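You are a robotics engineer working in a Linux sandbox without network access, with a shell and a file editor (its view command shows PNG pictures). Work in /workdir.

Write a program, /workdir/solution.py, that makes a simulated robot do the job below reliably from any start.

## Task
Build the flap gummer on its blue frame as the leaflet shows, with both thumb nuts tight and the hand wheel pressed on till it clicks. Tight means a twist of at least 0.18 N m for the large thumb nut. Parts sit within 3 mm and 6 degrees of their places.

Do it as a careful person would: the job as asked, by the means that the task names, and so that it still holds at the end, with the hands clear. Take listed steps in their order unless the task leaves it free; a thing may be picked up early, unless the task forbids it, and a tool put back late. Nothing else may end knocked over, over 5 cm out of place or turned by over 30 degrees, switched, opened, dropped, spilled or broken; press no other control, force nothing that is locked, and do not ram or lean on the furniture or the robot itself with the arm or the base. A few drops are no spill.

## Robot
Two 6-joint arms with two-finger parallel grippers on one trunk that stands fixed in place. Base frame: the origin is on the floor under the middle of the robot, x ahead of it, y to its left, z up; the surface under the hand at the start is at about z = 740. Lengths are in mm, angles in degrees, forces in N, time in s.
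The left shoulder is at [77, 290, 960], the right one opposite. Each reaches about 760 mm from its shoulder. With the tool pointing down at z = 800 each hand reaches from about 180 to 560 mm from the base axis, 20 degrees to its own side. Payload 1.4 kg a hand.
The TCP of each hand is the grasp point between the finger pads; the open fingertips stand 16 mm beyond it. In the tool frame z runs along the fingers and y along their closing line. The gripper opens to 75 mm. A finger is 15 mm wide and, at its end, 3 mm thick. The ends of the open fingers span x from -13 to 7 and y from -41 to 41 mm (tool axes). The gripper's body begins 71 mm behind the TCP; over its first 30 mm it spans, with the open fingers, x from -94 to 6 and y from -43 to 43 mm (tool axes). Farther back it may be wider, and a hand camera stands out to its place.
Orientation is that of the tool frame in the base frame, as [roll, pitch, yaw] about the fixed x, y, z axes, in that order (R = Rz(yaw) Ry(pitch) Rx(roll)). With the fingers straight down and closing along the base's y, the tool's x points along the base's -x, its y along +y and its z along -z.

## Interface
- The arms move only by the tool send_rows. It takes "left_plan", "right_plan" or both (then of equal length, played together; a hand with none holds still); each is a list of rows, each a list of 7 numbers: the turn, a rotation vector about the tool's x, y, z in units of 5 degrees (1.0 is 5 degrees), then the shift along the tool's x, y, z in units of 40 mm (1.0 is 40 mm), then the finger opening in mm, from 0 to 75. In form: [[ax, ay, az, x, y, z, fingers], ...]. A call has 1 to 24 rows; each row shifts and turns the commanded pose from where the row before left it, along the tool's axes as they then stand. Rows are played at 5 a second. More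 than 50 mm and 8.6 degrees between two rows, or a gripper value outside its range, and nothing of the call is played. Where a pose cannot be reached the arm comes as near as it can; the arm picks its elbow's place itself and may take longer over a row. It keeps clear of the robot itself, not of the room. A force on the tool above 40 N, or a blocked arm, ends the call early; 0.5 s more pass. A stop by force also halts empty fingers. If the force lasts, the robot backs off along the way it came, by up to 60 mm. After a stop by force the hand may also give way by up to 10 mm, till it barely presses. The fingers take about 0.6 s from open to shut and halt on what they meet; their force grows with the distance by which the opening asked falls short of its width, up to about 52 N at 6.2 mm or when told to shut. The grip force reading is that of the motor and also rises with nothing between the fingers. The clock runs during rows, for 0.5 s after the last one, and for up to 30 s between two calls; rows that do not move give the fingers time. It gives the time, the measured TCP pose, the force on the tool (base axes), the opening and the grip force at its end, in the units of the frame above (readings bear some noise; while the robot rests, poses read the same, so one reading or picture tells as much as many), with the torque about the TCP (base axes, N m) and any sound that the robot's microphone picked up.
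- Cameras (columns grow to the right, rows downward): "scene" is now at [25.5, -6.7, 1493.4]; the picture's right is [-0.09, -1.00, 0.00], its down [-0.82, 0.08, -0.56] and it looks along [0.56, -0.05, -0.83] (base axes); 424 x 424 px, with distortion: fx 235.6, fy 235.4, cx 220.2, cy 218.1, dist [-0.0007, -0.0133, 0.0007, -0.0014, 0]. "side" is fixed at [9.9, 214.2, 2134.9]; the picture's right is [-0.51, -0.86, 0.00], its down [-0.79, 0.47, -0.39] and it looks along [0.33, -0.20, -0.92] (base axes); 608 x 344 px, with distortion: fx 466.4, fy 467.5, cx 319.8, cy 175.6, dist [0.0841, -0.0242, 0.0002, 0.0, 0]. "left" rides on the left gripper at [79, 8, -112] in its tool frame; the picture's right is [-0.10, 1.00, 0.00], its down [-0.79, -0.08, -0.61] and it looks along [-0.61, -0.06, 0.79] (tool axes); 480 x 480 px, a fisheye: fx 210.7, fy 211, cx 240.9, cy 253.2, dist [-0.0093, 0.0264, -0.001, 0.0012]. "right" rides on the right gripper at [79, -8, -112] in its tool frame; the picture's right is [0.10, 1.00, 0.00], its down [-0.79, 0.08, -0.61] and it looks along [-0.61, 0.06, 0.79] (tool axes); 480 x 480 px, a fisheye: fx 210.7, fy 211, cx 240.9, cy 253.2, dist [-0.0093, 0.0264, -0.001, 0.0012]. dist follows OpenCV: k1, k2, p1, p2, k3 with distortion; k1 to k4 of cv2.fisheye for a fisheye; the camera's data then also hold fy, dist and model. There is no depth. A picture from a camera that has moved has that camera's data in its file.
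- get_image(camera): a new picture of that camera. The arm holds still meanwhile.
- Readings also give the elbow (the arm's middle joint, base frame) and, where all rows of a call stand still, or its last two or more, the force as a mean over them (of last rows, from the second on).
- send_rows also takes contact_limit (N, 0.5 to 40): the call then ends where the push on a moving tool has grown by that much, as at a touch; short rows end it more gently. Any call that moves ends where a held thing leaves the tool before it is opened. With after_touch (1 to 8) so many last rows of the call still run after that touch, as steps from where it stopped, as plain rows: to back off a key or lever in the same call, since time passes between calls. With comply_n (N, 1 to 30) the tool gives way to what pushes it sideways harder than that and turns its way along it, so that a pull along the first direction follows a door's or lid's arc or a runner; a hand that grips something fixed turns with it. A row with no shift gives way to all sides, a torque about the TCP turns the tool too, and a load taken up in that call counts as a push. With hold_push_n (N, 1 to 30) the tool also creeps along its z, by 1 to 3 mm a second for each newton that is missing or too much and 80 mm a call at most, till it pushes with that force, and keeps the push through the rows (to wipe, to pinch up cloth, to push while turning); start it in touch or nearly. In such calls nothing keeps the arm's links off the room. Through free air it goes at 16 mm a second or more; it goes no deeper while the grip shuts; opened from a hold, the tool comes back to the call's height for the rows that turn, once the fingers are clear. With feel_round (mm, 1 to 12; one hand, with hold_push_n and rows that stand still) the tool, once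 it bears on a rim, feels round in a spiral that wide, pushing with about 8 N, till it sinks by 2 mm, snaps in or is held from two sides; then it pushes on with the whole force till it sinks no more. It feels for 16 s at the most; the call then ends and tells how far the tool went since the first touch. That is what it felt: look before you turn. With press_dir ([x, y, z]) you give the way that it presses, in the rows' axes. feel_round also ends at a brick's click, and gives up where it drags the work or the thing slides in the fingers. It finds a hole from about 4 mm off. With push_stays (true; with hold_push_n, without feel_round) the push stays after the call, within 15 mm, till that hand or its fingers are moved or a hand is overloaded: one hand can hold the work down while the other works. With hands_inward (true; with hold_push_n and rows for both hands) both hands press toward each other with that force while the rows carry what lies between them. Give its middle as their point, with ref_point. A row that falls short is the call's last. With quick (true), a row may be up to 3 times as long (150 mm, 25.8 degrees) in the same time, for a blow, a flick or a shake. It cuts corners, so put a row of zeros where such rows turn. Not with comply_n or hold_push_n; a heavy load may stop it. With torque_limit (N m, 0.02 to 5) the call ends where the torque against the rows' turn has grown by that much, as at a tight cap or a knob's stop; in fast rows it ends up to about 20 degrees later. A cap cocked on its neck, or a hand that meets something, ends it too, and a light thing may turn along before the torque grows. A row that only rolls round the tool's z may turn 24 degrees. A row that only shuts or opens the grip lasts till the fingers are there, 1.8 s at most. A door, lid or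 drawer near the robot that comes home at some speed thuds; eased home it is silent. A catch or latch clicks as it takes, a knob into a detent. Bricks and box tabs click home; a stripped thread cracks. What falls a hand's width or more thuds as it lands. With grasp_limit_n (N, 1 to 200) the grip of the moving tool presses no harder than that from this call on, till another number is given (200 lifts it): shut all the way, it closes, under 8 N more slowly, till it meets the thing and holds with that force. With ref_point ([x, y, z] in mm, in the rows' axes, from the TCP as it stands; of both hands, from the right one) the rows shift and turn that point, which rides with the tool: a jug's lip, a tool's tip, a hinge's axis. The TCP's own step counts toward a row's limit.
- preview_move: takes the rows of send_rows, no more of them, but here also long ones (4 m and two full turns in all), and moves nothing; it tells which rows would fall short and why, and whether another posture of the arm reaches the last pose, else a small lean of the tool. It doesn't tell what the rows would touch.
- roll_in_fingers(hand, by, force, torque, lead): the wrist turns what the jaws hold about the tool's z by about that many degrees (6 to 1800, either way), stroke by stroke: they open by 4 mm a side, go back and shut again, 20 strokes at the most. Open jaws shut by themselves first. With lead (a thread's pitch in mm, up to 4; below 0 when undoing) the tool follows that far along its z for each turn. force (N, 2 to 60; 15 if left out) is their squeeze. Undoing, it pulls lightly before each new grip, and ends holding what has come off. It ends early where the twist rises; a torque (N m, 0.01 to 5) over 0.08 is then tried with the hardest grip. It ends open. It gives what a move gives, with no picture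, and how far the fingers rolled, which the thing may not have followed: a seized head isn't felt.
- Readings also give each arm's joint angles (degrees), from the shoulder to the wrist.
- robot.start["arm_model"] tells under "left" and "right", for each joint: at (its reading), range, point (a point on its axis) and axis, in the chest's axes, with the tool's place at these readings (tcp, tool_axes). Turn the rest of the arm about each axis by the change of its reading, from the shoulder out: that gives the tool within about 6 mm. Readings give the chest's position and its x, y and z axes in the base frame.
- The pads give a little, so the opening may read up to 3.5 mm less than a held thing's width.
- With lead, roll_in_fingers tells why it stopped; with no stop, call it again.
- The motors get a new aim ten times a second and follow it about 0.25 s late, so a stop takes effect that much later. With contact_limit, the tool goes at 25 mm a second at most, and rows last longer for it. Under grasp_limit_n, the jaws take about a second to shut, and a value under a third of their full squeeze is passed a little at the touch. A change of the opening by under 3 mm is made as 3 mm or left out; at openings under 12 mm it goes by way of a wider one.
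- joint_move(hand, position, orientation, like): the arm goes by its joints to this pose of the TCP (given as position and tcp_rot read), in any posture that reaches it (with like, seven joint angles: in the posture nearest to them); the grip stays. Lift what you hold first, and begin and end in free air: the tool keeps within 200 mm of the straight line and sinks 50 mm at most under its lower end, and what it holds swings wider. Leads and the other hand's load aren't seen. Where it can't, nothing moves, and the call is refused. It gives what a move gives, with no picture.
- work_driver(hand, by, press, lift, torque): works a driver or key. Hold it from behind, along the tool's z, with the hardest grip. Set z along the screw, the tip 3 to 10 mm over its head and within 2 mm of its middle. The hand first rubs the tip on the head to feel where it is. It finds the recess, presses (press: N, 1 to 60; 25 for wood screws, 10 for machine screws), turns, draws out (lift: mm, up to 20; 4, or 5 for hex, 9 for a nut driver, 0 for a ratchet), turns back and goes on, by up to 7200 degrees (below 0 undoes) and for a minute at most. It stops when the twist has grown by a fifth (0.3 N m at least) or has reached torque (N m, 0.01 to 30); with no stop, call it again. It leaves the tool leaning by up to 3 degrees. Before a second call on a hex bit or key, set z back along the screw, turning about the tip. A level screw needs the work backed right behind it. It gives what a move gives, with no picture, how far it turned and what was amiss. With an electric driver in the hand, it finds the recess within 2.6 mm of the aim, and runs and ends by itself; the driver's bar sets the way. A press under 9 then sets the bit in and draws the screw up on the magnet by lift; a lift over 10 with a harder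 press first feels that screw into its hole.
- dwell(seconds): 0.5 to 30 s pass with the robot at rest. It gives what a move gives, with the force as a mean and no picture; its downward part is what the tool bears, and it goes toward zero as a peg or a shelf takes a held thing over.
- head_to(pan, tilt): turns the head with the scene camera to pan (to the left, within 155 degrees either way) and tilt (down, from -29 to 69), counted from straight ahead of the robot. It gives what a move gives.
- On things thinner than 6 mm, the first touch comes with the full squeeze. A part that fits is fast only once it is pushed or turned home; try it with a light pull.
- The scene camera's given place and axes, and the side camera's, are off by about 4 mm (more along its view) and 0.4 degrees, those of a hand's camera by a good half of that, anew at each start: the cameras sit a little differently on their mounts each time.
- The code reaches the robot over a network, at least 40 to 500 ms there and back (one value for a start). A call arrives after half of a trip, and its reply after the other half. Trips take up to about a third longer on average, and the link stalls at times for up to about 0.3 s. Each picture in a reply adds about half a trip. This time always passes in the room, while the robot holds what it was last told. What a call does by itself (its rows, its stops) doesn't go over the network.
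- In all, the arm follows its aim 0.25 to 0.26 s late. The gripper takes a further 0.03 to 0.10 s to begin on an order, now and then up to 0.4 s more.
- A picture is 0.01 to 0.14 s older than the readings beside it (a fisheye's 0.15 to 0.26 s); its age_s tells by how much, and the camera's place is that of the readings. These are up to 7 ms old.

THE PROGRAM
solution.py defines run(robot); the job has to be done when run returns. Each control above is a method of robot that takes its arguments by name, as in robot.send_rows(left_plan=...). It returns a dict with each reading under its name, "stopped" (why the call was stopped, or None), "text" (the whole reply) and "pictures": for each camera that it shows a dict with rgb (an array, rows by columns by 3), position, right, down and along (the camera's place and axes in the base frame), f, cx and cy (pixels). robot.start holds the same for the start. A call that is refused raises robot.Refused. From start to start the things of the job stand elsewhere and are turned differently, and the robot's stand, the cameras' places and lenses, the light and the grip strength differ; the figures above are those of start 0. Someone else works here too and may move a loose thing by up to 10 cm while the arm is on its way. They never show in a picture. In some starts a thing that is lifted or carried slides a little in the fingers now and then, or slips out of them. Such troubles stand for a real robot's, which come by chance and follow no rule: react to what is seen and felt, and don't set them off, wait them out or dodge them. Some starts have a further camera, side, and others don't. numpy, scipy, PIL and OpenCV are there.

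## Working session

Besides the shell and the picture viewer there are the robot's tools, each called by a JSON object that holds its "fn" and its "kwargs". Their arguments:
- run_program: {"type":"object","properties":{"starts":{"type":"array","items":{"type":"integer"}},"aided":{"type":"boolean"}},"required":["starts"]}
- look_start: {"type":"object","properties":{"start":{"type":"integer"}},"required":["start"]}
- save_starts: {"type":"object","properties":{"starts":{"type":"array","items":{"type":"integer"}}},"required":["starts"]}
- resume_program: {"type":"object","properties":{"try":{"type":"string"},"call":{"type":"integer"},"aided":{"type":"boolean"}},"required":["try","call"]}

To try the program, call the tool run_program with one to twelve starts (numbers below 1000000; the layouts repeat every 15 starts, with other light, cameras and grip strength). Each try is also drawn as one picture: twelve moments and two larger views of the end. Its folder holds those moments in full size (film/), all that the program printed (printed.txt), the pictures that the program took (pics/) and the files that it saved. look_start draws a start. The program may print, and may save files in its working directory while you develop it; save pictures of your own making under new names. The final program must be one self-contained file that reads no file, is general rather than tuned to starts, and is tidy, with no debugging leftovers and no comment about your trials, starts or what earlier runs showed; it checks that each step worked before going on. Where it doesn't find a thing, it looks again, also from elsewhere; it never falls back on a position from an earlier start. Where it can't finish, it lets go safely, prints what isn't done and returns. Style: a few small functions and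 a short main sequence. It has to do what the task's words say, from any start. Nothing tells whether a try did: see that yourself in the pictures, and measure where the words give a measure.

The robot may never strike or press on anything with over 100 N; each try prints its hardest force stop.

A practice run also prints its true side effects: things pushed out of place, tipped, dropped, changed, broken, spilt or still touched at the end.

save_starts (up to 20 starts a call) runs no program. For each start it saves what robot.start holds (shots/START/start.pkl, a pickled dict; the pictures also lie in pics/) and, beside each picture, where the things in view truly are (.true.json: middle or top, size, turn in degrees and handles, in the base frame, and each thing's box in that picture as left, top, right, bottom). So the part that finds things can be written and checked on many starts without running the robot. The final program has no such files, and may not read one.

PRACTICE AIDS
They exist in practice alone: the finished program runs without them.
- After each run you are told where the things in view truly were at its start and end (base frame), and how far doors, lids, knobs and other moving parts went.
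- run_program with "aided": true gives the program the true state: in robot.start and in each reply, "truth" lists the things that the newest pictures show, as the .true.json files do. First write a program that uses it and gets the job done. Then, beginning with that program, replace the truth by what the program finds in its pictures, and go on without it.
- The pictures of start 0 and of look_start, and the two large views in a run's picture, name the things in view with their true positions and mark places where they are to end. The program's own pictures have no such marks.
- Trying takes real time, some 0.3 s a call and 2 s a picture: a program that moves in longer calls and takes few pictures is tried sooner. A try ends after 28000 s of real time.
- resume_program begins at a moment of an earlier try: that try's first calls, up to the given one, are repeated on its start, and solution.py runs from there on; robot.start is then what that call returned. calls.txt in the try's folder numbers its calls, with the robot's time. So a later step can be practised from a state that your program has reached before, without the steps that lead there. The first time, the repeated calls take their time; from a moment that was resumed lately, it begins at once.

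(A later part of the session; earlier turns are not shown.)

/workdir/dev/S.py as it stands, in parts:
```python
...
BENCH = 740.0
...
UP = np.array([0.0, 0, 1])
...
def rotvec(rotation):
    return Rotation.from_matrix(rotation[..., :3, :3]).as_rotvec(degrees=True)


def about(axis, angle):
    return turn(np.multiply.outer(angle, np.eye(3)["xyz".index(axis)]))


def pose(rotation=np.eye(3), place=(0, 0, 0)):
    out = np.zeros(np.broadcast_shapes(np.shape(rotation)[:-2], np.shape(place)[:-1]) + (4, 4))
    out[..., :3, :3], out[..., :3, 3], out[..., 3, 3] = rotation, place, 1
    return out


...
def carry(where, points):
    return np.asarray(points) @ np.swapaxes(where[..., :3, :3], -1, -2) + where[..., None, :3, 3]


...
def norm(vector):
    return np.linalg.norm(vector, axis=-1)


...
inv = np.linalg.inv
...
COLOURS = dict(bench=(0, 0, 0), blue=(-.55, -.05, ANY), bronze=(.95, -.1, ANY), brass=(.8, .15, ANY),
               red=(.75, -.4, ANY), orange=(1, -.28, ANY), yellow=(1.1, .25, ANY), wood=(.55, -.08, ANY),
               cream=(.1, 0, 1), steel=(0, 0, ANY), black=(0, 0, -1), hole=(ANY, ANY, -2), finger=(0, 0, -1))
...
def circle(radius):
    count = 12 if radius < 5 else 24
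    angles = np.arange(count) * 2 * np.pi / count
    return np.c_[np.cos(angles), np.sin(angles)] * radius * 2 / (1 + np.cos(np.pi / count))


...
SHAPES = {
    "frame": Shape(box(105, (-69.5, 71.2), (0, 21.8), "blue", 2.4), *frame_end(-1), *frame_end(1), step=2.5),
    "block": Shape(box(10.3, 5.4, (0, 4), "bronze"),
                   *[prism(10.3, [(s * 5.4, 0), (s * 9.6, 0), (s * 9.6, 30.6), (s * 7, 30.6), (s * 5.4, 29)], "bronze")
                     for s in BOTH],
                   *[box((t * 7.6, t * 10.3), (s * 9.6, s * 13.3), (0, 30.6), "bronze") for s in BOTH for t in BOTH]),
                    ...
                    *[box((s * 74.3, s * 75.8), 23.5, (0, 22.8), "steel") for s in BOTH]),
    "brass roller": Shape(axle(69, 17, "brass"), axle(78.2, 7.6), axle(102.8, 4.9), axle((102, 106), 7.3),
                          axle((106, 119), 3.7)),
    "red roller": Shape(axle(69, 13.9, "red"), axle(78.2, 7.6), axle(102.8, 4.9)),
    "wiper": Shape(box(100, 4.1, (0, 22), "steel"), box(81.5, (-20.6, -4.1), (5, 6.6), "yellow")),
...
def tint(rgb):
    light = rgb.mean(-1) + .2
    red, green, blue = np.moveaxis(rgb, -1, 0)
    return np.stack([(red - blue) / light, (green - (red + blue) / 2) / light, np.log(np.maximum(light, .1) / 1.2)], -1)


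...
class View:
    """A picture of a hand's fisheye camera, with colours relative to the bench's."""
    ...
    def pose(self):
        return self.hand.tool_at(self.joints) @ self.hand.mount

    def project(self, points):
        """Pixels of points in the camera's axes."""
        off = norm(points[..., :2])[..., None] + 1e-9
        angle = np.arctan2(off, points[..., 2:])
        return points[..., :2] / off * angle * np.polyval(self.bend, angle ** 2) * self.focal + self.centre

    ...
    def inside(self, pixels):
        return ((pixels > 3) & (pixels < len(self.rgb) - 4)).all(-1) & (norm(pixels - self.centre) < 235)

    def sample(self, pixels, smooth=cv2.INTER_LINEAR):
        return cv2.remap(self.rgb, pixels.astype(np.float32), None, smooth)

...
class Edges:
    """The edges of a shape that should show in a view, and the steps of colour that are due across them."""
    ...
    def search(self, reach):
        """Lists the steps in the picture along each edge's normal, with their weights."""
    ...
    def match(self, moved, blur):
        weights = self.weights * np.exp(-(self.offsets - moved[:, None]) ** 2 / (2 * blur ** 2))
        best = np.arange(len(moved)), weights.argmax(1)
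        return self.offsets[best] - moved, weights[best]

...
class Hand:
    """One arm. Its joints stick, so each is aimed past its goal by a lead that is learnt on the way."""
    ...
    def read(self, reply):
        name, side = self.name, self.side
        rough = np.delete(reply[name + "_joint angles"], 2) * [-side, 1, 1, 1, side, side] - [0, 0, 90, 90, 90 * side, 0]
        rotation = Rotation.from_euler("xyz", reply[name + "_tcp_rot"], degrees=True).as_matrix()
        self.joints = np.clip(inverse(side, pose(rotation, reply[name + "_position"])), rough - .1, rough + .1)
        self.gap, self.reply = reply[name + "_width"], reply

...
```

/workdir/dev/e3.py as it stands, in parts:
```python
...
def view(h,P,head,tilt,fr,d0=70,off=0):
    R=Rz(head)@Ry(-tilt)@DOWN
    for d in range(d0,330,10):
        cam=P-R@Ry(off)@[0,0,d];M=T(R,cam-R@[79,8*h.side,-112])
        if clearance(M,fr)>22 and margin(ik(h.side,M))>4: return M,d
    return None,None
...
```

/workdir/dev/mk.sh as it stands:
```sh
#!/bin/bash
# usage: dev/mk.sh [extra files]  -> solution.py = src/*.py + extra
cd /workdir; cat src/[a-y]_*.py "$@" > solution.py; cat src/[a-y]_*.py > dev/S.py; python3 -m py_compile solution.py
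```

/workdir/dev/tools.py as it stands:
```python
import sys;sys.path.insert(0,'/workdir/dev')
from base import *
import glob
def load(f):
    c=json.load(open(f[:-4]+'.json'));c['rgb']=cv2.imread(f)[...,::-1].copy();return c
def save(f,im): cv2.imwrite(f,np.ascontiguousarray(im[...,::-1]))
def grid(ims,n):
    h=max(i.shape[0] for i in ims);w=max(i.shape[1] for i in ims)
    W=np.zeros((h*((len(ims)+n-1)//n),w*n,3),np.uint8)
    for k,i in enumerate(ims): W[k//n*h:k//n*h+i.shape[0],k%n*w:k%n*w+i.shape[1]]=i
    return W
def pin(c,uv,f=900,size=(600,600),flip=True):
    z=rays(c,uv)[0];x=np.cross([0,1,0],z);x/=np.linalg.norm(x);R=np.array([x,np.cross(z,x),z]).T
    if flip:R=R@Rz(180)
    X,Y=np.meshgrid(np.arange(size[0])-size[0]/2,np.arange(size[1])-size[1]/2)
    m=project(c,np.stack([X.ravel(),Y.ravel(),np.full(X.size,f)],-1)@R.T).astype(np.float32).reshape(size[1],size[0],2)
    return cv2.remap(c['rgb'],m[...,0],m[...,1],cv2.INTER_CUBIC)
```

{"fn": "run_program", "kwargs": {"starts": [15,16,17,19,20,22,24,26,27,29], "aided": true}}

```text
start 15: the program ran to its end; ended at 248 s after 164 calls; force stops 0; side effects: none; picture: runs/007_start15/film.png
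truly, at the start (base frame, mm): gummer frame middle [578.0, 39.0, 809.0], turned -84.0 degrees; bearing block middle [441.0, 4.0, 756.0], turned 10.0 degrees; bearing block middle [706.0, -4.0, 756.0], turned -88.0 degrees; bearing block middle [544.0, -161.0, 756.0], turned 144.0 degrees; bearing block middle [482.0, -116.0, 756.0], turned -122.0 degrees; brass gumming roller middle [628.0, 358.0, 766.0], turned 152.0 degrees; red pressure roller middle [702.0, 327.0, 766.0], turned 152.0 degrees; paste trough middle [490.0, 264.0, 751.0], turned 107.0 degrees; wiper bar middle [389.0, 338.0, 751.0], turned -96.0 degrees; feed table middle [669.0, -313.0, 757.0], turned -58.0 degrees; guide fence middle [400.0, -94.0, 748.0], turned 135.0 degrees; cap plate middle [661.0, -180.0, 744.0], turned 72.0 degrees; rubber buffer middle [468.0, -199.0, 745.0], turned -131.0 degrees; guide fence middle [565.0, -443.0, 748.0], turned -89.0 degrees; cap plate middle [517.0, -348.0, 744.0], turned -21.0 degrees; rubber buffer middle [697.0, -424.0, 745.0], turned 19.0 degrees
truly, at the end (base frame, mm): gummer frame middle [578.0, 39.0, 809.0], turned -84.0 degrees; bearing block middle [441.0, 4.0, 756.0], turned 10.0 degrees; bearing block middle [706.0, -4.0, 756.0], turned -88.0 degrees; bearing block middle [544.0, -161.0, 756.0], turned 144.0 degrees; bearing block middle [482.0, -116.0, 756.0], turned -122.0 degrees; brass gumming roller middle [628.0, 358.0, 766.0], turned 152.0 degrees; red pressure roller middle [702.0, 327.0, 766.0], turned 152.0 degrees; paste trough middle [490.0, 264.0, 751.0], turned 107.0 degrees; wiper bar middle [389.0, 338.0, 751.0], turned -96.0 degrees; feed table middle [669.0, -313.0, 757.0], turned -58.0 degrees; guide fence middle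 [400.0, -94.0, 748.0], turned 135.0 degrees; cap plate middle [661.0, -180.0, 744.0], turned 72.0 degrees; rubber buffer middle [468.0, -199.0, 745.0], turned -131.0 degrees; guide fence middle [565.0, -443.0, 748.0], turned -89.0 degrees; cap plate middle [517.0, -348.0, 744.0], turned -21.0 degrees; rubber buffer middle [697.0, -424.0, 745.0], turned 19.0 degrees

start 16: the program ran to its end; ended at 216 s after 164 calls; force stops 0; side effects: none; picture: runs/007_start16/film.png
truly, at the start (base frame, mm): gummer frame middle [585.0, -46.0, 809.0], turned 86.0 degrees; bearing block middle [456.0, -95.0, 756.0], turned -155.0 degrees; bearing block middle [607.0, -198.0, 756.0], turned 172.0 degrees; bearing block middle [512.0, -218.0, 756.0], turned 75.0 degrees; bearing block middle [502.0, -399.0, 756.0], turned 99.0 degrees; brass gumming roller middle [555.0, 269.0, 766.0], turned -178.0 degrees; red pressure roller middle [634.0, 280.0, 766.0], turned -178.0 degrees; paste trough middle [412.0, 176.0, 751.0], turned -90.0 degrees; wiper bar middle [348.0, 170.0, 751.0], turned -88.0 degrees; feed table middle [579.0, -327.0, 757.0], turned -88.0 degrees; guide fence middle [353.0, -47.0, 748.0], turned 137.0 degrees; cap plate middle [314.0, -234.0, 744.0], turned -2.0 degrees; rubber buffer middle [335.0, -333.0, 745.0], turned 149.0 degrees; guide fence middle [377.0, -492.0, 748.0], turned -130.0 degrees; cap plate middle [445.0, -267.0, 744.0], turned -58.0 degrees; rubber buffer middle [470.0, 59.0, 745.0], turned 125.0 degrees
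truly, at the end (base frame, mm): gummer frame middle [585.0, -46.0, 809.0], turned 86.0 degrees; bearing block middle [456.0, -95.0, 756.0], turned -155.0 degrees; bearing block middle [607.0, -198.0, 756.0], turned 172.0 degrees; bearing block middle [512.0, -218.0, 756.0], turned 75.0 degrees; bearing block middle [502.0, -399.0, 756.0], turned 99.0 degrees; brass gumming roller middle [555.0, 269.0, 766.0], turned -178.0 degrees; red pressure roller middle [634.0, 280.0, 766.0], turned -178.0 degrees; paste trough middle [412.0, 176.0, 751.0], turned -90.0 degrees; wiper bar middle [348.0, 170.0, 751.0], turned -88.0 degrees; feed table middle [579.0, -327.0, 757.0], turned -88.0 degrees; guide fence middle [353.0, -47.0, 748.0], turned 137.0 degrees; cap plate middle [314.0, -234.0, 744.0], turned -2.0 degrees; rubber buffer middle [335.0, -333.0, 745.0], turned 149.0 degrees; guide fence middle [377.0, -492.0, 748.0], turned -130.0 degrees; cap plate middle [445.0, -267.0, 744.0], turned -58.0 degrees; rubber buffer middle [470.0, 59.0, 745.0], turned 125.0 degrees

start 17: the program ran to its end; ended at 203 s after 164 calls; force stops 0; side effects: none; picture: runs/007_start17/film.png
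truly, at the start (base frame, mm): gummer frame middle [538.0, -224.0, 809.0], turned 160.0 degrees; bearing block middle [376.0, -70.0, 756.0], turned -61.0 degrees; bearing block middle [326.0, -319.0, 756.0], turned 99.0 degrees; bearing block middle [318.0, -433.0, 756.0], turned 26.0 degrees; bearing block middle [467.0, -463.0, 756.0], turned 25.0 degrees; brass gumming roller middle [506.0, 45.0, 766.0], turned -178.0 degrees; red pressure roller middle [586.0, 55.0, 766.0], turned -178.0 degrees; paste trough middle [389.0, 50.0, 751.0], turned 89.0 degrees; wiper bar middle [310.0, 136.0, 751.0], turned 75.0 degrees; feed table middle [562.0, -493.0, 757.0], turned -92.0 degrees; guide fence middle [585.0, -361.0, 748.0], turned -102.0 degrees; cap plate middle [372.0, -560.0, 744.0], turned 108.0 degrees; rubber buffer middle [435.0, -80.0, 745.0], turned -126.0 degrees; guide fence middle [469.0, -532.0, 748.0], turned -115.0 degrees; cap plate middle [732.0, -533.0, 744.0], turned 85.0 degrees; rubber buffer middle [273.0, -28.0, 745.0], turned 28.0 degrees
truly, at the end (base frame, mm): gummer frame middle [538.0, -224.0, 809.0], turned 160.0 degrees; bearing block middle [376.0, -70.0, 756.0], turned -61.0 degrees; bearing block middle [326.0, -319.0, 756.0], turned 99.0 degrees; bearing block middle [318.0, -433.0, 756.0], turned 26.0 degrees; bearing block middle [467.0, -463.0, 756.0], turned 25.0 degrees; brass gumming roller middle [506.0, 45.0, 766.0], turned -178.0 degrees; red pressure roller middle [586.0, 55.0, 766.0], turned -178.0 degrees; paste trough middle [389.0, 50.0, 751.0], turned 89.0 degrees; wiper bar middle [310.0, 136.0, 751.0], turned 75.0 degrees; feed table middle [562.0, -493.0, 757.0], turned -92.0 degrees; guide fence middle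 [585.0, -361.0, 748.0], turned -102.0 degrees; cap plate middle [372.0, -560.0, 744.0], turned 108.0 degrees; rubber buffer middle [435.0, -80.0, 745.0], turned -126.0 degrees; guide fence middle [469.0, -532.0, 748.0], turned -115.0 degrees; cap plate middle [732.0, -533.0, 744.0], turned 85.0 degrees; rubber buffer middle [273.0, -28.0, 745.0], turned 28.0 degrees

start 19: the program ran to its end; ended at 201 s after 164 calls; force stops 0; side effects: none; picture: runs/007_start19/film.png
truly, at the start (base frame, mm): gummer frame middle [538.0, -131.0, 809.0], turned -70.0 degrees; bearing block middle [357.0, -68.0, 756.0], turned -26.0 degrees; bearing block middle [320.0, -253.0, 756.0], turned 88.0 degrees; bearing block middle [371.0, -236.0, 756.0], turned -145.0 degrees; bearing block middle [377.0, -129.0, 756.0], turned 140.0 degrees; brass gumming roller middle [481.0, 129.0, 766.0], turned 170.0 degrees; red pressure roller middle [561.0, 123.0, 766.0], turned 170.0 degrees; paste trough middle [758.0, 140.0, 751.0], turned 56.0 degrees; wiper bar middle [364.0, 232.0, 751.0], turned 101.0 degrees; feed table middle [567.0, -422.0, 757.0], turned -117.0 degrees; guide fence middle [561.0, -302.0, 748.0], turned -119.0 degrees; cap plate middle [528.0, -579.0, 744.0], turned 1.0 degrees; rubber buffer middle [356.0, 44.0, 745.0], turned 12.0 degrees; guide fence middle [361.0, -584.0, 748.0], turned -176.0 degrees; cap plate middle [292.0, -524.0, 744.0], turned 149.0 degrees; rubber buffer middle [629.0, -282.0, 745.0], turned 18.0 degrees
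truly, at the end (base frame, mm): gummer frame middle [538.0, -131.0, 809.0], turned -70.0 degrees; bearing block middle [357.0, -68.0, 756.0], turned -26.0 degrees; bearing block middle [320.0, -253.0, 756.0], turned 88.0 degrees; bearing block middle [371.0, -236.0, 756.0], turned -145.0 degrees; bearing block middle [377.0, -129.0, 756.0], turned 140.0 degrees; brass gumming roller middle [481.0, 129.0, 766.0], turned 170.0 degrees; red pressure roller middle [561.0, 123.0, 766.0], turned 170.0 degrees; paste trough middle [758.0, 140.0, 751.0], turned 56.0 degrees; wiper bar middle [364.0, 232.0, 751.0], turned 101.0 degrees; feed table middle [567.0, -422.0, 757.0], turned -117.0 degrees; guide fence middle [561.0, -302.0, 748.0], turned -119.0 degrees; cap plate middle [528.0, -579.0, 744.0], turned 1.0 degrees; rubber buffer middle [356.0, 44.0, 745.0], turned 12.0 degrees; guide fence middle [361.0, -584.0, 748.0], turned -176.0 degrees; cap plate middle [292.0, -524.0, 744.0], turned 149.0 degrees; rubber buffer middle [629.0, -282.0, 745.0], turned 18.0 degrees

start 20: the program ran to its end; ended at 208 s after 164 calls; force stops 0; side effects: none; picture: runs/007_start20/film.png
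truly, at the start (base frame, mm): gummer frame middle [567.0, -58.0, 809.0], turned -176.0 degrees; bearing block middle [404.0, -105.0, 756.0], turned 145.0 degrees; bearing block middle [400.0, 103.0, 756.0], turned -10.0 degrees; bearing block middle [586.0, -226.0, 756.0], turned -8.0 degrees; bearing block middle [762.0, -229.0, 756.0], turned -118.0 degrees; brass gumming roller middle [563.0, 285.0, 766.0], turned -179.0 degrees; red pressure roller middle [643.0, 295.0, 766.0], turned -179.0 degrees; paste trough middle [463.0, 295.0, 751.0], turned -95.0 degrees; wiper bar middle [342.0, 293.0, 751.0], turned -91.0 degrees; feed table middle [703.0, -363.0, 757.0], turned -61.0 degrees; guide fence middle [567.0, -398.0, 748.0], turned 137.0 degrees; cap plate middle [351.0, -456.0, 744.0], turned 20.0 degrees; rubber buffer middle [508.0, -215.0, 745.0], turned -95.0 degrees; guide fence middle [369.0, -221.0, 748.0], turned 149.0 degrees; cap plate middle [415.0, -372.0, 744.0], turned -155.0 degrees; rubber buffer middle [332.0, -43.0, 745.0], turned 41.0 degrees
truly, at the end (base frame, mm): gummer frame middle [567.0, -58.0, 809.0], turned -176.0 degrees; bearing block middle [404.0, -105.0, 756.0], turned 145.0 degrees; bearing block middle [400.0, 103.0, 756.0], turned -10.0 degrees; bearing block middle [586.0, -226.0, 756.0], turned -8.0 degrees; bearing block middle [762.0, -229.0, 756.0], turned -118.0 degrees; brass gumming roller middle [563.0, 285.0, 766.0], turned -179.0 degrees; red pressure roller middle [643.0, 295.0, 766.0], turned -179.0 degrees; paste trough middle [463.0, 295.0, 751.0], turned -95.0 degrees; wiper bar middle [342.0, 293.0, 751.0], turned -91.0 degrees; feed table middle [703.0, -363.0, 757.0], turned -61.0 degrees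; guide fence middle [567.0, -398.0, 748.0], turned 137.0 degrees; cap plate middle [351.0, -456.0, 744.0], turned 20.0 degrees; rubber buffer middle [508.0, -215.0, 745.0], turned -95.0 degrees; guide fence middle [369.0, -221.0, 748.0], turned 149.0 degrees; cap plate middle [415.0, -372.0, 744.0], turned -155.0 degrees; rubber buffer middle [332.0, -43.0, 745.0], turned 41.0 degrees

start 22: the program ran to its end; ended at 245 s after 164 calls; force stops 0; side effects: none; picture: runs/007_start22/film.png
truly, at the start (base frame, mm): gummer frame middle [603.0, -186.0, 809.0], turned -6.0 degrees; bearing block middle [671.0, -46.0, 756.0], turned 20.0 degrees; bearing block middle [538.0, -26.0, 756.0], turned 85.0 degrees; bearing block middle [351.0, -328.0, 756.0], turned 35.0 degrees; bearing block middle [451.0, -419.0, 756.0], turned 159.0 degrees; brass gumming roller middle [546.0, 162.0, 766.0], turned -178.0 degrees; red pressure roller middle [626.0, 173.0, 766.0], turned -178.0 degrees; paste trough middle [425.0, 172.0, 751.0], turned -88.0 degrees; wiper bar middle [349.0, 185.0, 751.0], turned -91.0 degrees; feed table middle [571.0, -366.0, 757.0], turned -79.0 degrees; guide fence middle [436.0, -320.0, 748.0], turned 84.0 degrees; cap plate middle [392.0, -549.0, 744.0], turned 58.0 degrees; rubber buffer middle [592.0, -498.0, 745.0], turned 46.0 degrees; guide fence middle [705.0, -333.0, 748.0], turned 93.0 degrees; cap plate middle [659.0, -505.0, 744.0], turned -102.0 degrees; rubber buffer middle [482.0, -470.0, 745.0], turned 44.0 degrees
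truly, at the end (base frame, mm): gummer frame middle [603.0, -186.0, 809.0], turned -6.0 degrees; bearing block middle [671.0, -46.0, 756.0], turned 20.0 degrees; bearing block middle [538.0, -26.0, 756.0], turned 85.0 degrees; bearing block middle [351.0, -328.0, 756.0], turned 35.0 degrees; bearing block middle [451.0, -419.0, 756.0], turned 159.0 degrees; brass gumming roller middle [546.0, 162.0, 766.0], turned -178.0 degrees; red pressure roller middle [626.0, 173.0, 766.0], turned -178.0 degrees; paste trough middle [425.0, 172.0, 751.0], turned -88.0 degrees; wiper bar middle [349.0, 185.0, 751.0], turned -91.0 degrees; feed table middle [571.0, -366.0, 757.0], turned -79.0 degrees; guide fence middle [436.0, -320.0, 748.0], turned 84.0 degrees; cap plate middle [392.0, -549.0, 744.0], turned 58.0 degrees; rubber buffer middle [592.0, -498.0, 745.0], turned 46.0 degrees; guide fence middle [705.0, -333.0, 748.0], turned 93.0 degrees; cap plate middle [659.0, -505.0, 744.0], turned -102.0 degrees; rubber buffer middle [482.0, -470.0, 745.0], turned 44.0 degrees

start 24: the program ran to its end; ended at 207 s after 164 calls; force stops 0; side effects: none; picture: runs/007_start24/film.png
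truly, at the start (base frame, mm): gummer frame middle [423.0, 399.0, 809.0], turned -45.0 degrees; bearing block middle [255.0, 387.0, 756.0], turned -144.0 degrees; bearing block middle [550.0, 494.0, 756.0], turned -164.0 degrees; bearing block middle [280.0, 260.0, 756.0], turned 89.0 degrees; bearing block middle [491.0, 544.0, 756.0], turned -136.0 degrees; brass gumming roller middle [263.0, 629.0, 766.0], turned -112.0 degrees; red pressure roller middle [286.0, 706.0, 766.0], turned -112.0 degrees; paste trough middle [153.0, 540.0, 751.0], turned -56.0 degrees; wiper bar middle [37.0, 510.0, 751.0], turned 133.0 degrees; feed table middle [792.0, 302.0, 757.0], turned -48.0 degrees; guide fence middle [552.0, 338.0, 748.0], turned 129.0 degrees; cap plate middle [400.0, 245.0, 744.0], turned 179.0 degrees; rubber buffer middle [476.0, 56.0, 745.0], turned -151.0 degrees; guide fence middle [688.0, 77.0, 748.0], turned -90.0 degrees; cap plate middle [625.0, 171.0, 744.0], turned 63.0 degrees; large thumb nut middle [565.0, -4.0, 746.0], turned -171.0 degrees
truly, at the end (base frame, mm): gummer frame middle [423.0, 399.0, 809.0], turned -45.0 degrees; bearing block middle [255.0, 387.0, 756.0], turned -144.0 degrees; bearing block middle [550.0, 494.0, 756.0], turned -164.0 degrees; bearing block middle [280.0, 260.0, 756.0], turned 89.0 degrees; bearing block middle [491.0, 544.0, 756.0], turned -136.0 degrees; brass gumming roller middle [263.0, 629.0, 766.0], turned -112.0 degrees; red pressure roller middle [286.0, 706.0, 766.0], turned -112.0 degrees; paste trough middle [153.0, 540.0, 751.0], turned -56.0 degrees; wiper bar middle [37.0, 510.0, 751.0], turned 133.0 degrees; feed table middle [792.0, 302.0, 757.0], turned -48.0 degrees; guide fence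 middle [552.0, 338.0, 748.0], turned 129.0 degrees; cap plate middle [400.0, 245.0, 744.0], turned 179.0 degrees; guide fence middle [688.0, 77.0, 748.0], turned -90.0 degrees; cap plate middle [625.0, 171.0, 744.0], turned 63.0 degrees; large thumb nut middle [565.0, -4.0, 746.0], turned -171.0 degrees; large thumb nut middle [557.0, 207.0, 746.0], turned 158.0 degrees

start 26: the program ran to its end; ended at 204 s after 164 calls; force stops 0; side effects: none; picture: runs/007_start26/film.png
truly, at the start (base frame, mm): gummer frame middle [544.0, -111.0, 809.0], turned 2.0 degrees; bearing block middle [344.0, 16.0, 756.0], turned 55.0 degrees; bearing block middle [627.0, 42.0, 756.0], turned -122.0 degrees; bearing block middle [701.0, -197.0, 756.0], turned -164.0 degrees; bearing block middle [618.0, -272.0, 756.0], turned -80.0 degrees; brass gumming roller middle [532.0, 206.0, 766.0], turned 178.0 degrees; red pressure roller middle [612.0, 212.0, 766.0], turned 178.0 degrees; paste trough middle [441.0, 118.0, 751.0], turned -80.0 degrees; wiper bar middle [359.0, 187.0, 751.0], turned -90.0 degrees; feed table middle [585.0, -464.0, 757.0], turned -102.0 degrees; guide fence middle [379.0, -267.0, 748.0], turned 73.0 degrees; cap plate middle [696.0, -532.0, 744.0], turned 145.0 degrees; rubber buffer middle [385.0, -79.0, 745.0], turned -56.0 degrees; guide fence middle [492.0, -441.0, 748.0], turned -7.0 degrees; cap plate middle [424.0, -464.0, 744.0], turned 34.0 degrees; rubber buffer middle [500.0, -280.0, 745.0], turned 135.0 degrees
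truly, at the end (base frame, mm): gummer frame middle [544.0, -111.0, 809.0], turned 2.0 degrees; bearing block middle [344.0, 16.0, 756.0], turned 55.0 degrees; bearing block middle [627.0, 42.0, 756.0], turned -122.0 degrees; bearing block middle [701.0, -197.0, 756.0], turned -164.0 degrees; bearing block middle [618.0, -272.0, 756.0], turned -80.0 degrees; brass gumming roller middle [532.0, 206.0, 766.0], turned 178.0 degrees; red pressure roller middle [612.0, 212.0, 766.0], turned 178.0 degrees; paste trough middle [441.0, 118.0, 751.0], turned -80.0 degrees; wiper bar middle [359.0, 187.0, 751.0], turned -90.0 degrees; feed table middle [585.0, -464.0, 757.0], turned -102.0 degrees; guide fence middle [379.0, -267.0, 748.0], turned 73.0 degrees; cap plate middle [696.0, -532.0, 744.0], turned 145.0 degrees; rubber buffer middle [385.0, -79.0, 745.0], turned -56.0 degrees; guide fence middle [492.0, -441.0, 748.0], turned -7.0 degrees; cap plate middle [424.0, -464.0, 744.0], turned 34.0 degrees; rubber buffer middle [500.0, -280.0, 745.0], turned 135.0 degrees

start 27: the program ran to its end; ended at 198 s after 164 calls; force stops 0; side effects: none; picture: runs/007_start27/film.png
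truly, at the start (base frame, mm): gummer frame middle [592.0, -6.0, 809.0], turned 109.0 degrees; bearing block middle [382.0, 181.0, 756.0], turned -80.0 degrees; bearing block middle [492.0, 153.0, 756.0], turned 55.0 degrees; bearing block middle [421.0, 138.0, 756.0], turned -178.0 degrees; bearing block middle [434.0, -51.0, 756.0], turned 92.0 degrees; brass gumming roller middle [564.0, 305.0, 766.0], turned 172.0 degrees; red pressure roller middle [644.0, 301.0, 766.0], turned 172.0 degrees; paste trough middle [459.0, 335.0, 751.0], turned -90.0 degrees; wiper bar middle [381.0, 364.0, 751.0], turned -95.0 degrees; feed table middle [601.0, -289.0, 757.0], turned -82.0 degrees; guide fence middle [520.0, -195.0, 748.0], turned -166.0 degrees; cap plate middle [423.0, -316.0, 744.0], turned -22.0 degrees; rubber buffer middle [355.0, -79.0, 745.0], turned -163.0 degrees; guide fence middle [791.0, -199.0, 748.0], turned -110.0 degrees; cap plate middle [452.0, -418.0, 744.0], turned -137.0 degrees; rubber buffer middle [469.0, -165.0, 745.0], turned -105.0 degrees
truly, at the end (base frame, mm): gummer frame middle [592.0, -6.0, 809.0], turned 109.0 degrees; bearing block middle [382.0, 181.0, 756.0], turned -80.0 degrees; bearing block middle [492.0, 153.0, 756.0], turned 55.0 degrees; bearing block middle [421.0, 138.0, 756.0], turned -178.0 degrees; bearing block middle [434.0, -51.0, 756.0], turned 92.0 degrees; brass gumming roller middle [564.0, 305.0, 766.0], turned 172.0 degrees; red pressure roller middle [644.0, 301.0, 766.0], turned 172.0 degrees; paste trough middle [459.0, 335.0, 751.0], turned -90.0 degrees; wiper bar middle [381.0, 364.0, 751.0], turned -95.0 degrees; feed table middle [601.0, -289.0, 757.0], turned -82.0 degrees; guide fence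 middle [520.0, -195.0, 748.0], turned -166.0 degrees; cap plate middle [423.0, -316.0, 744.0], turned -22.0 degrees; rubber buffer middle [355.0, -79.0, 745.0], turned -163.0 degrees; guide fence middle [791.0, -199.0, 748.0], turned -110.0 degrees; cap plate middle [452.0, -418.0, 744.0], turned -137.0 degrees; rubber buffer middle [469.0, -165.0, 745.0], turned -105.0 degrees

start 29: the program ran to its end; ended at 210 s after 164 calls; force stops 0; side effects: none; picture: runs/007_start29/film.png
truly, at the start (base frame, mm): gummer frame middle [494.0, -136.0, 809.0], turned -82.0 degrees; bearing block middle [633.0, -40.0, 756.0], turned 70.0 degrees; bearing block middle [296.0, -274.0, 756.0], turned 29.0 degrees; bearing block middle [664.0, -247.0, 756.0], turned -98.0 degrees; bearing block middle [345.0, -196.0, 756.0], turned 25.0 degrees; brass gumming roller middle [499.0, 188.0, 766.0], turned 172.0 degrees; red pressure roller middle [579.0, 184.0, 766.0], turned 172.0 degrees; paste trough middle [402.0, 72.0, 751.0], turned -87.0 degrees; wiper bar middle [305.0, 149.0, 751.0], turned -97.0 degrees; feed table middle [514.0, -362.0, 757.0], turned -86.0 degrees; guide fence middle [304.0, -99.0, 748.0], turned 9.0 degrees; cap plate middle [412.0, -320.0, 744.0], turned -5.0 degrees; rubber buffer middle [512.0, -608.0, 745.0], turned -94.0 degrees; guide fence middle [537.0, -486.0, 748.0], turned 99.0 degrees; cap plate middle [624.0, -383.0, 744.0], turned -159.0 degrees; rubber buffer middle [640.0, -540.0, 745.0], turned -45.0 degrees
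truly, at the end (base frame, mm): gummer frame middle [494.0, -136.0, 809.0], turned -82.0 degrees; bearing block middle [633.0, -40.0, 756.0], turned 70.0 degrees; bearing block middle [296.0, -274.0, 756.0], turned 29.0 degrees; bearing block middle [664.0, -247.0, 756.0], turned -98.0 degrees; bearing block middle [345.0, -196.0, 756.0], turned 25.0 degrees; brass gumming roller middle [499.0, 188.0, 766.0], turned 172.0 degrees; red pressure roller middle [579.0, 184.0, 766.0], turned 172.0 degrees; paste trough middle [402.0, 72.0, 751.0], turned -87.0 degrees; wiper bar middle [305.0, 149.0, 751.0], turned -97.0 degrees; feed table middle [514.0, -362.0, 757.0], turned -86.0 degrees; guide fence middle [304.0, -99.0, 748.0], turned 9.0 degrees; cap plate middle [412.0, -320.0, 744.0], turned -5.0 degrees; rubber buffer middle [512.0, -608.0, 745.0], turned -94.0 degrees; guide fence middle [537.0, -486.0, 748.0], turned 99.0 degrees; cap plate middle [624.0, -383.0, 744.0], turned -159.0 degrees; rubber buffer middle [640.0, -540.0, 745.0], turned -45.0 degrees
```

```bash
cd /workdir
cat > /tmp/a.py <<'E'
import pickle,glob,numpy as np,matplotlib
E
./py /tmp/a.py; cat > /tmp/a.py <<'E'
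import pickle,glob,numpy as np
np.set_printoptions(precision=2,suppress=True,linewidth=220)
for f in sorted(glob.glob('runs/007*/log.pkl'))[:5]:
    _,fr,_=pickle.load(open(f,'rb'));print(f)
    for side,r in((1,330),(1,590),(-1,400),(-1,560)):
        D=[d for d in fr if d[0]==side and d[1]==r];q,aim,q1,q2=[np.array([d[i] for d in D]) for i in range(4,8)];s=np.sign(aim-q);mv=(q1-q)*s;lag=aim-q1
        o=''
        for j in range(6):
            hi=lag[(s[:,j]>0)&(mv[:,j]>.25),j];lo=lag[(s[:,j]<0)&(mv[:,j]>.25),j]
            o+=f'| {np.mean(lo):5.2f}({np.std(lo):.2f}) {np.mean(hi):5.2f}({np.std(hi):.2f})'
        print(side,r,o)
_,fr,_=pickle.load(open('runs/007_start15/log.pkl','rb'))
for d in fr[42:56]: print(d[2],d[3],'ask',d[5]-d[4],'lag',d[5]-d[6],'after',d[7]-d[6])
E
./py /tmp/a.py 2>/dev/null
```

```text
runs/007_start15/log.pkl
1 330 | -0.36(0.18)  0.33(0.13)| -1.76(0.14)  1.38(0.04)| -1.24(0.22)  0.83(0.21)| -1.11(0.17)  1.11(0.22)| -1.15(0.16)  1.17(0.11)| -1.06(0.20)  0.79(0.16)
1 590 | -0.33(0.22)  0.37(0.12)| -2.61(0.00)  1.38(0.15)| -0.75(0.12)  0.94(0.21)| -1.01(0.27)  1.21(0.29)| -1.03(0.18)  1.01(0.13)| -0.94(0.03)  0.77(0.16)
-1 400 | -0.39(0.12)  0.13(0.14)| -1.92(0.14)  1.47(0.23)| -1.29(0.36)  0.91(0.34)| -0.99(0.30)  0.97(0.39)| -1.34(0.13)  1.08(0.26)| -0.82(0.26)  0.84(0.16)
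-1 560 | -0.45(0.06)  0.24(0.14)| -2.28(0.19)  1.53(0.27)| -1.05(0.86)  0.60(0.16)| -1.26(0.21)  0.81(0.55)| -1.02(0.08)  1.31(0.33)| -0.77(0.04)  0.84(0.17)
runs/007_start16/log.pkl
1 330 | -0.41(0.10)  0.25(0.16)| -1.34(0.32)  1.31(0.18)| -1.14(0.37)  1.00(0.14)| -1.15(0.30)  0.93(0.27)| -0.99(0.03)  1.09(0.09)| -0.69(0.18)  0.81(0.12)
1 590 | -0.38(0.06)  0.27(0.12)| -2.04(0.36)  1.52(0.28)| -0.89(0.24)  0.83(0.00)| -1.16(0.34)  1.29(0.49)| -0.81(0.15)  0.93(0.13)| -0.77(0.20)  0.68(0.11)
-1 400 | -0.44(0.23)  0.35(0.12)| -2.25(0.04)  1.51(0.26)| -0.70(0.66)  0.76(0.58)| -1.12(0.16)  1.11(0.20)| -1.19(0.22)  0.92(0.14)| -0.99(0.21)  0.97(0.26)
-1 560 | -0.47(0.18)  0.34(0.23)| -1.43(0.68)  0.76(0.54)| -0.79(1.04)  0.42(0.50)| -1.37(0.54)  1.38(0.36)| -0.91(0.19)  0.99(0.15)| -0.92(0.19)  0.89(0.19)
runs/007_start17/log.pkl
1 330 | -0.42(0.09)  0.39(0.14)| -1.69(0.17)  1.39(0.08)| -0.94(0.29)  0.47(0.20)| -0.95(0.35)  1.15(0.32)| -1.23(0.10)  1.13(0.18)| -0.96(0.22)  0.90(0.16)
1 590 | -0.41(0.02)  0.48(0.12)| -2.36(0.00)  1.50(0.26)| -0.69(0.48)  0.39(0.22)| -1.47(0.38)  0.81(0.41)| -1.12(0.12)  1.13(0.16)| -0.94(0.21)  0.76(0.09)
-1 400 | -0.36(0.18)  0.40(0.18)| -2.08(0.41)  1.52(0.37)| -1.09(0.09)  0.25(0.51)| -1.09(0.33)  1.67(0.27)| -1.08(0.16)  1.21(0.11)| -1.10(0.21)  0.90(0.19)
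-1 560 | -0.30(0.13)  0.37(0.18)| -1.89(0.51)  1.33(0.35)|  0.46(2.02)  0.77(0.37)| -1.50(0.37)  1.07(0.65)| -1.00(0.15)  1.06(0.20)| -0.90(0.17)  0.86(0.08)
runs/007_start19/log.pkl
1 330 | -0.34(0.16)  0.39(0.13)| -1.70(0.17)  1.38(0.19)| -0.96(0.34)  0.38(0.26)| -1.42(0.12)  1.25(0.22)| -0.89(0.15)  0.96(0.11)| -1.03(0.14)  0.83(0.15)
1 590 | -0.41(0.16)  0.42(0.13)| -2.62(0.00)  1.09(0.27)| -0.16(0.51)  1.01(0.46)| -1.63(0.30)  1.22(0.46)| -0.91(0.21)  0.98(0.18)| -0.94(0.15)  0.85(0.12)
-1 400 | -0.38(0.09)  0.52(0.14)| -2.43(0.22)  1.52(0.34)| -0.95(0.40)  0.48(0.35)| -1.20(0.37)  1.36(0.26)| -1.25(0.10)  1.02(0.23)| -1.02(0.19)  0.87(0.20)
-1 560 | -0.45(0.11)  0.26(0.14)| -1.76(0.51)  1.47(0.58)| -0.05(0.69)  0.39(0.29)| -1.10(0.53)  0.99(0.34)| -0.92(0.10)  1.16(0.17)| -0.83(0.18)  0.96(0.05)
runs/007_start20/log.pkl
1 330 | -0.54(0.04)  0.39(0.13)| -1.51(0.21)  1.10(0.34)| -0.64(0.64)  0.53(0.24)| -1.38(0.33)  1.20(0.38)| -1.08(0.11)  1.15(0.14)| -0.87(0.19)  0.78(0.19)
1 590 | -0.07(0.02)  0.43(0.09)| -2.40(0.00)  1.47(0.04)| -0.92(0.18)  0.36(0.37)| -1.39(0.36)  1.57(0.44)| -1.13(0.21)  1.08(0.10)| -0.89(0.23)  0.72(0.09)
-1 400 | -0.40(0.13)  0.41(0.18)| -1.77(0.08)  1.66(0.27)| -1.37(0.34)  0.88(0.36)| -1.15(0.18)  0.97(0.33)| -1.38(0.26)  1.12(0.10)| -0.72(0.19)  0.76(0.15)
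-1 560 | -0.51(0.09)  0.37(0.20)| -2.50(0.17)  0.18(0.22)|  0.37(1.03)  1.30(0.55)| -1.83(0.31)  0.18(0.61)| -1.08(0.10)  1.46(0.27)| -0.81(0.16)  0.86(0.19)
3 0 ask [ 0.78  1.95  1.36 -2.06  1.48  1.48] lag [ 0.4   1.66  0.56 -0.85  1.18  0.77] after [ 0.02 -0.04  0.28 -0.26 -0.01 -0.02]
3 1 ask [ 1.05  2.16 -1.6  -2.27  1.72 -1.72] lag [ 0.35  1.3  -0.89 -1.32  0.97 -0.76] after [-0.09 -0.05 -0.1   0.05 -0.06  0.08]
1 0 ask [ 2.   -3.01 -2.51  3.11  2.61 -2.61] lag [ 0.13 -2.09 -2.17  1.83  1.46 -0.81] after [ 0.03 -0.17 -0.24  0.4   0.09 -0.2 ]
1 1 ask [-0.86  1.59  1.23 -1.66 -1.3   1.3 ] lag [-0.5   1.33  1.08 -1.48 -0.99  0.81] after [ 0.19 -0.06  0.53 -0.13  0.17  0.09]
5 0 ask [-0.84  2.11 -1.47  2.24 -1.6   1.6 ] lag [-0.57  1.38 -0.9   0.57 -1.02  0.61] after [-0.03 -0.13  0.1  -0.17  0.01  0.03]
1 1 ask [-2.13  3.39 -2.76 -3.52  2.89  2.89] lag [-0.41  1.99 -2.15 -1.25  1.87  1.2 ] after [-0.    0.04 -0.29 -0.23  0.5   0.34]
1 0 ask [-0.73 -1.79  1.26 -1.9  -1.37 -1.37] lag [-0.48 -1.65  0.36 -1.3  -1.24 -0.8 ] after [-0.09  0.09 -0.08  0.09 -0.05 -0.09]
3 1 ask [ 1.07 -2.22  1.64  2.33 -1.76 -1.76] lag [ 0.28 -2.09  0.66  1.21 -0.9  -0.71] after [-0.1   0.01  0.11 -0.13  0.24  0.08]
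1 0 ask [-0.76  1.87 -1.31 -1.98 -1.42 -1.42] lag [-0.47  1.65 -1.1  -1.57 -0.98 -0.79] after [-0.02  0.28 -0.36 -0.01 -0.04 -0.07]
3 1 ask [-0.91 -1.74 -1.33 -1.83 -1.41  1.41] lag [-0.42 -1.63 -0.18 -1.67 -1.07  0.87] after [ 0.16  0.09 -0.1  -0.1   0.12 -0.14]
5 0 ask [-0.86 -1.57  1.21  1.64 -1.28  1.28] lag [-0.42 -1.53  0.81  0.64 -1.02  0.74] after [-0.03 -0.02  0.1  -0.    0.01  0.02]
3 1 ask [ 2.08 -3.23 -2.65 -3.34  2.77  2.77] lag [ 0.04 -2.47  0.02 -1.25  1.05  0.86] after [-0.03  0.06 -0.12 -0.06 -0.04 -0.06]
3 0 ask [-1.11 -2.34  1.72  2.46 -1.85 -1.85] lag [-0.38 -2.23  1.7   0.2  -1.18 -0.72] after [ 0.01 -0.04  0.05 -0.01 -0.06 -0.09]
1 1 ask [-0.59 -1.36  0.97  1.43 -1.05  1.05] lag [-0.41 -1.42  0.94  0.42 -0.99  0.81] after [ 0.05  0.08  0.    0.07  0.08 -0.04]Traceback (most recent call last):
  File "/tmp/a.py", line 1, in <module>
    import pickle,glob,numpy as np,matplotlib
ModuleNotFoundError: No module named 'matplotlib'
```

```bash
cd /workdir; cat > src/e_finding.py <<'E'

# ---------------------------------------------------------------- finding things

# How many there are, the height of the shape's origin when it lies ready, the level in the shape at which it is
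# sought and its colour there, and the turn after which it looks the same (0: round).
KINDS = {
    "frame": (1, 0, 21.8, "blue", 360), "rack": (1, 0, 3.6, "wood", 180), "table": (1, 14, 5.8, "cream", 180),
    "brass roller": (1, 25, 0, "brass", 360), "red roller": (1, 25, 0, "red", 180), "wiper": (1, 0, 6.6, "yellow", 360),
    "trough": (1, 0, 22.8, "steel", 180), "wheel": (1, 0, 23, "black", 0), "fence": (2, 0, 15.6, "orange", 180),
    "cap": (2, 0, 8.4, "steel", 180), "nut": (2, 0, 12.1, "brass", 0), "block": (4, 0, 15, "bronze", 180),
    "buffer": (2, 0, 9.3, "black", 0),
}
LYING = np.array([.4, .4, 10, 10, 10, 1.5])


class Thing:
    def __init__(self, kind, where):
        self.kind, self.shape, self.pose = kind, SHAPES[kind], where

    @property
    def place(self):
        return self.pose[:3, 3]


def candidates(view, kind, most, near=None, within=480):
    """Likely poses of a kind of thing, with scores, from the picture as it would look from straight above."""
    _, rest, level, colour, symmetry = KINDS[kind]
    shape, cell, wanted = SHAPES[kind], 2.0, np.array(COLOURS[colour])
    steps = np.arange(-within - shape.radius - 8, within + shape.radius + 8, cell)
    grid = np.stack(np.meshgrid(steps, steps, [0]), -1)[:, :, 0] + (view.pose[:3, 3] if near is None else near)
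    grid[..., 2] = BENCH + rest + level
    pixels = view.project(carry(inv(view.pose), grid))
    rgb, seen = view.sample(pixels), view.inside(pixels) & ~view.hidden(pixels)
    off = np.nan_to_num(tint(rgb) - wanted) / [.15 + .3 * abs(wanted[0]), .2, .7]
    alike = seen * np.exp(-(off ** 2).sum(-1) / 2).astype(np.float32)
    slope = ((cv2.Sobel(rgb, -1, 1, 0) + 1j * cv2.Sobel(rgb, -1, 0, 1)) ** 2).sum(-1) / (rgb.mean(-1) + .3) ** 2
    slope = seen * slope / (np.abs(slope) + 1)
    slope = (cv2.GaussianBlur(slope.real, (0, 0), .8) + 1j * cv2.GaussianBlur(slope.imag, (0, 0), .8)).astype(np.complex64)
    rim = np.flatnonzero((np.abs(shape.points[:, 2] - level) < (16 if kind == "block" else .5)) & (np.abs(shape.tangents[:, 2]) < .1))
    rim = rim[np.linspace(0, len(rim) - 1, 48).astype(int)]
    body = np.vstack([solid.corners for solid in shape.solids if solid.colour == list(COLOURS).index(colour)])
    area = body.min(0) + np.ptp(body, axis=0) * (np.mgrid[.15:.85:6j, .15:.85:4j, 0:1].reshape(3, -1).T)
    spots = np.flatnonzero((norm(np.stack(np.meshgrid(steps, steps), -1)) < within) & seen
                           & (cv2.dilate(alike, np.ones((15, 15))) > .5) & (cv2.dilate(np.abs(slope), np.ones((25, 25))) > .3))
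    yaws = np.arange(0, symmetry or 1, min(15, 330 / shape.radius))
    scores = np.zeros((len(yaws), len(spots)))
    for score, rotation in zip(scores, about("z", yaws)):
        on_rim, on_area = (np.round(p @ rotation.T / cell).astype(int) @ [1, len(steps), 0] for p in (shape.points[rim], area))
        due = -np.conj(shape.tangents[rim] @ rotation.T @ [1, 1j, 0]).astype(np.complex64) ** 2
        score += (slope.ravel()[spots[:, None] + on_rim] @ due).real / len(rim) + (colour != "steel") * .3
        score *= alike.ravel()[spots[:, None] + on_area].mean(1)
    places, best, found = grid.reshape(-1, 3)[spots] - level * UP, scores.max(0), []
    while len(found) < most and best.any():
        i = best.argmax()
        found.append((pose(about("z", yaws[scores[:, i].argmax()]), places[i]), best[i]))
        best = best * (norm(places - places[i]) > max(20, shape.radius / 3))
    return found

E
python3 - <<'E'
import re
p='/workdir/src/c_vision.py';s=open(p).read()
s=s.replace('''    def sample(self''','''    def hidden(self, pixels):
        """Whether the gripper covers these pixels."""
        mask = np.zeros(self.rgb.shape[:2], np.uint8)
        for solid in self.gripper.solids:
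            for face in solid.faces:
                cv2.fillConvexPoly(mask, self.project(carry(inv(self.hand.mount), face)).round().astype(np.int32), 1)
        return cv2.remap(cv2.dilate(mask, np.ones((11, 11))), pixels.astype(np.float32), None, cv2.INTER_NEAREST) > 0

    def sample(self''')
open(p,'w').write(s)
E
cat > dev/off.py <<'E'
from S import *
import pickle,time,glob
from tools import save,grid
np.set_printoptions(precision=2,suppress=True,linewidth=200)
NM={'gummer frame':'frame','bearing block':'block','brass gumming roller':'brass roller','red pressure roller':'red roller','paste trough':'trough','wiper bar':'wiper','feed table':'table','guide fence':'fence','cap plate':'cap','rubber buffer':'buffer','large thumb nut':'nut','hand wheel':'wheel'}
def fake(name,mount):
    h=Hand.__new__(Hand);h.name=name;h.side=1 if name=='left' else -1;h.offsets=np.zeros(6);h.mount=mount;return h
def load(s):
    log,_,tr=pickle.load(open(f'/workdir/runs/007_start{s}/log.pkl','rb'));H={};V=[];th={}
    for e in log:
        h=H.setdefault(e['hand'],fake(e['hand'],e['mount']));h.joints,h.gap=e['q'],e['gap'];V.append(View(e['pic'],h));V[-1].raw=e['pic']['rgb']
        for t in e['truth']: th[(t['name'],round(t['centre'][0]/9),round(t['centre'][1]/9))]=t
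    return H,V,[(NM.get(t['name'],t['name']),np.array(t['centre']),t['yaw']) for t in th.values()]
def overlay(view,items,zoom=1,crop=False,size=500):
    im=(255*np.clip(view.rgb*view.white/255,0,1)**.7).astype(np.uint8);E=[]
    for shape,where,others in items:
        try: e=Edges(view,shape,where,others,1500)
        except Trouble: continue
        e.search(3);E.append((e.pixels,e.match(np.zeros(len(e.pixels)),1)[1]))
    lo=np.zeros(2,int)
    if crop and E:
        uv=np.vstack([e[0] for e in E]);lo=np.maximum(uv.min(0)-15,0).astype(int);hi=np.minimum(uv.max(0)+15,479).astype(int);im=im[lo[1]:hi[1],lo[0]:hi[0]];zoom=size/max(hi-lo)
    im=cv2.resize(im,None,fx=zoom,fy=zoom,interpolation=cv2.INTER_CUBIC)
    for uv,w in E:
        for p,k in zip((uv-lo+.5)*zoom-.5,w): cv2.circle(im,(int(p[0]*8),int(p[1]*8)),5,(0,255,0) if k>.2 else (255,0,255),-1,cv2.LINE_AA,3)
    return im[::-1,::-1]
E
dev/mk.sh; cat > /tmp/a.py <<'E'
from off import *
H,V,th=load(15)
print([t for t in th if t[0] not in KINDS or t[0] in('nut','wheel')])
for v in V[:22]:
    t=time.time();c=candidates(v,'frame',1);print(v.hand.name,[(p[:3,3].round(),round(rotvec(p)[2]),round(s,2)) for p,s in c],round(time.time()-t,2))
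save('v/a.png',grid([cv2.resize(np.where(v.hidden(np.mgrid[:480,:480].T)[...,None],v.raw//2+[[[100,0,0]]],v.raw).astype(np.uint8)[::-1,::-1],(300,300)) for v in V[:6]+V[11:22]],6))
E
./py /tmp/a.py
```

```text
[]
left [(array([570.,  22., 740.]), 99, np.float64(0.39))] 0.36
left [(array([576.,  70., 740.]), 11, np.float64(0.39))] 0.46
left [(array([578.,  64., 740.]), -75, np.float64(0.41))] 0.42
left [(array([576.,  71., 740.]), -80, np.float64(0.4))] 0.59
left [(array([586.,  53., 740.]), -80, np.float64(0.34))] 1.1
left [(array([645., 550., 740.]), -121, np.float64(0.08))] 0.14
left [(array([626.,  88., 740.]), -57, np.float64(0.31))] 1.45
left [(array([438., 986., 740.]), 96, np.float64(0.11))] 0.14
left [(array([552., 596., 740.]), -172, np.float64(0.21))] 0.67
left [(array([417., 670., 740.]), 0, np.float64(0.23))] 0.67
left [(array([394., 601., 740.]), 2, np.float64(0.18))] 0.29
right [(array([576.,  46., 740.]), 94, np.float64(0.42))] 0.36
right [(array([605.,  80., 740.]), 11, np.float64(0.41))] 0.45
right [(array([616.,  -5., 740.]), -172, np.float64(0.35))] 0.35
right [(array([566.,  14., 740.]), 101, np.float64(0.41))] 0.54
right [(array([559.,  22., 740.]), -80, np.float64(0.39))] 0.35
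right [(array([ 860., -228.,  740.]), 9, np.float64(0.08))] 0.15
right [(array([550.,  -2., 740.]), -82, np.float64(0.37))] 0.29
right [] 0.13
right [] 0.13
right [(array([ 290., -726.,  740.]), 92, np.float64(0.12))] 0.32
right [(array([ 357., -533.,  740.]), -89, np.float64(0.37))] 1.43
```

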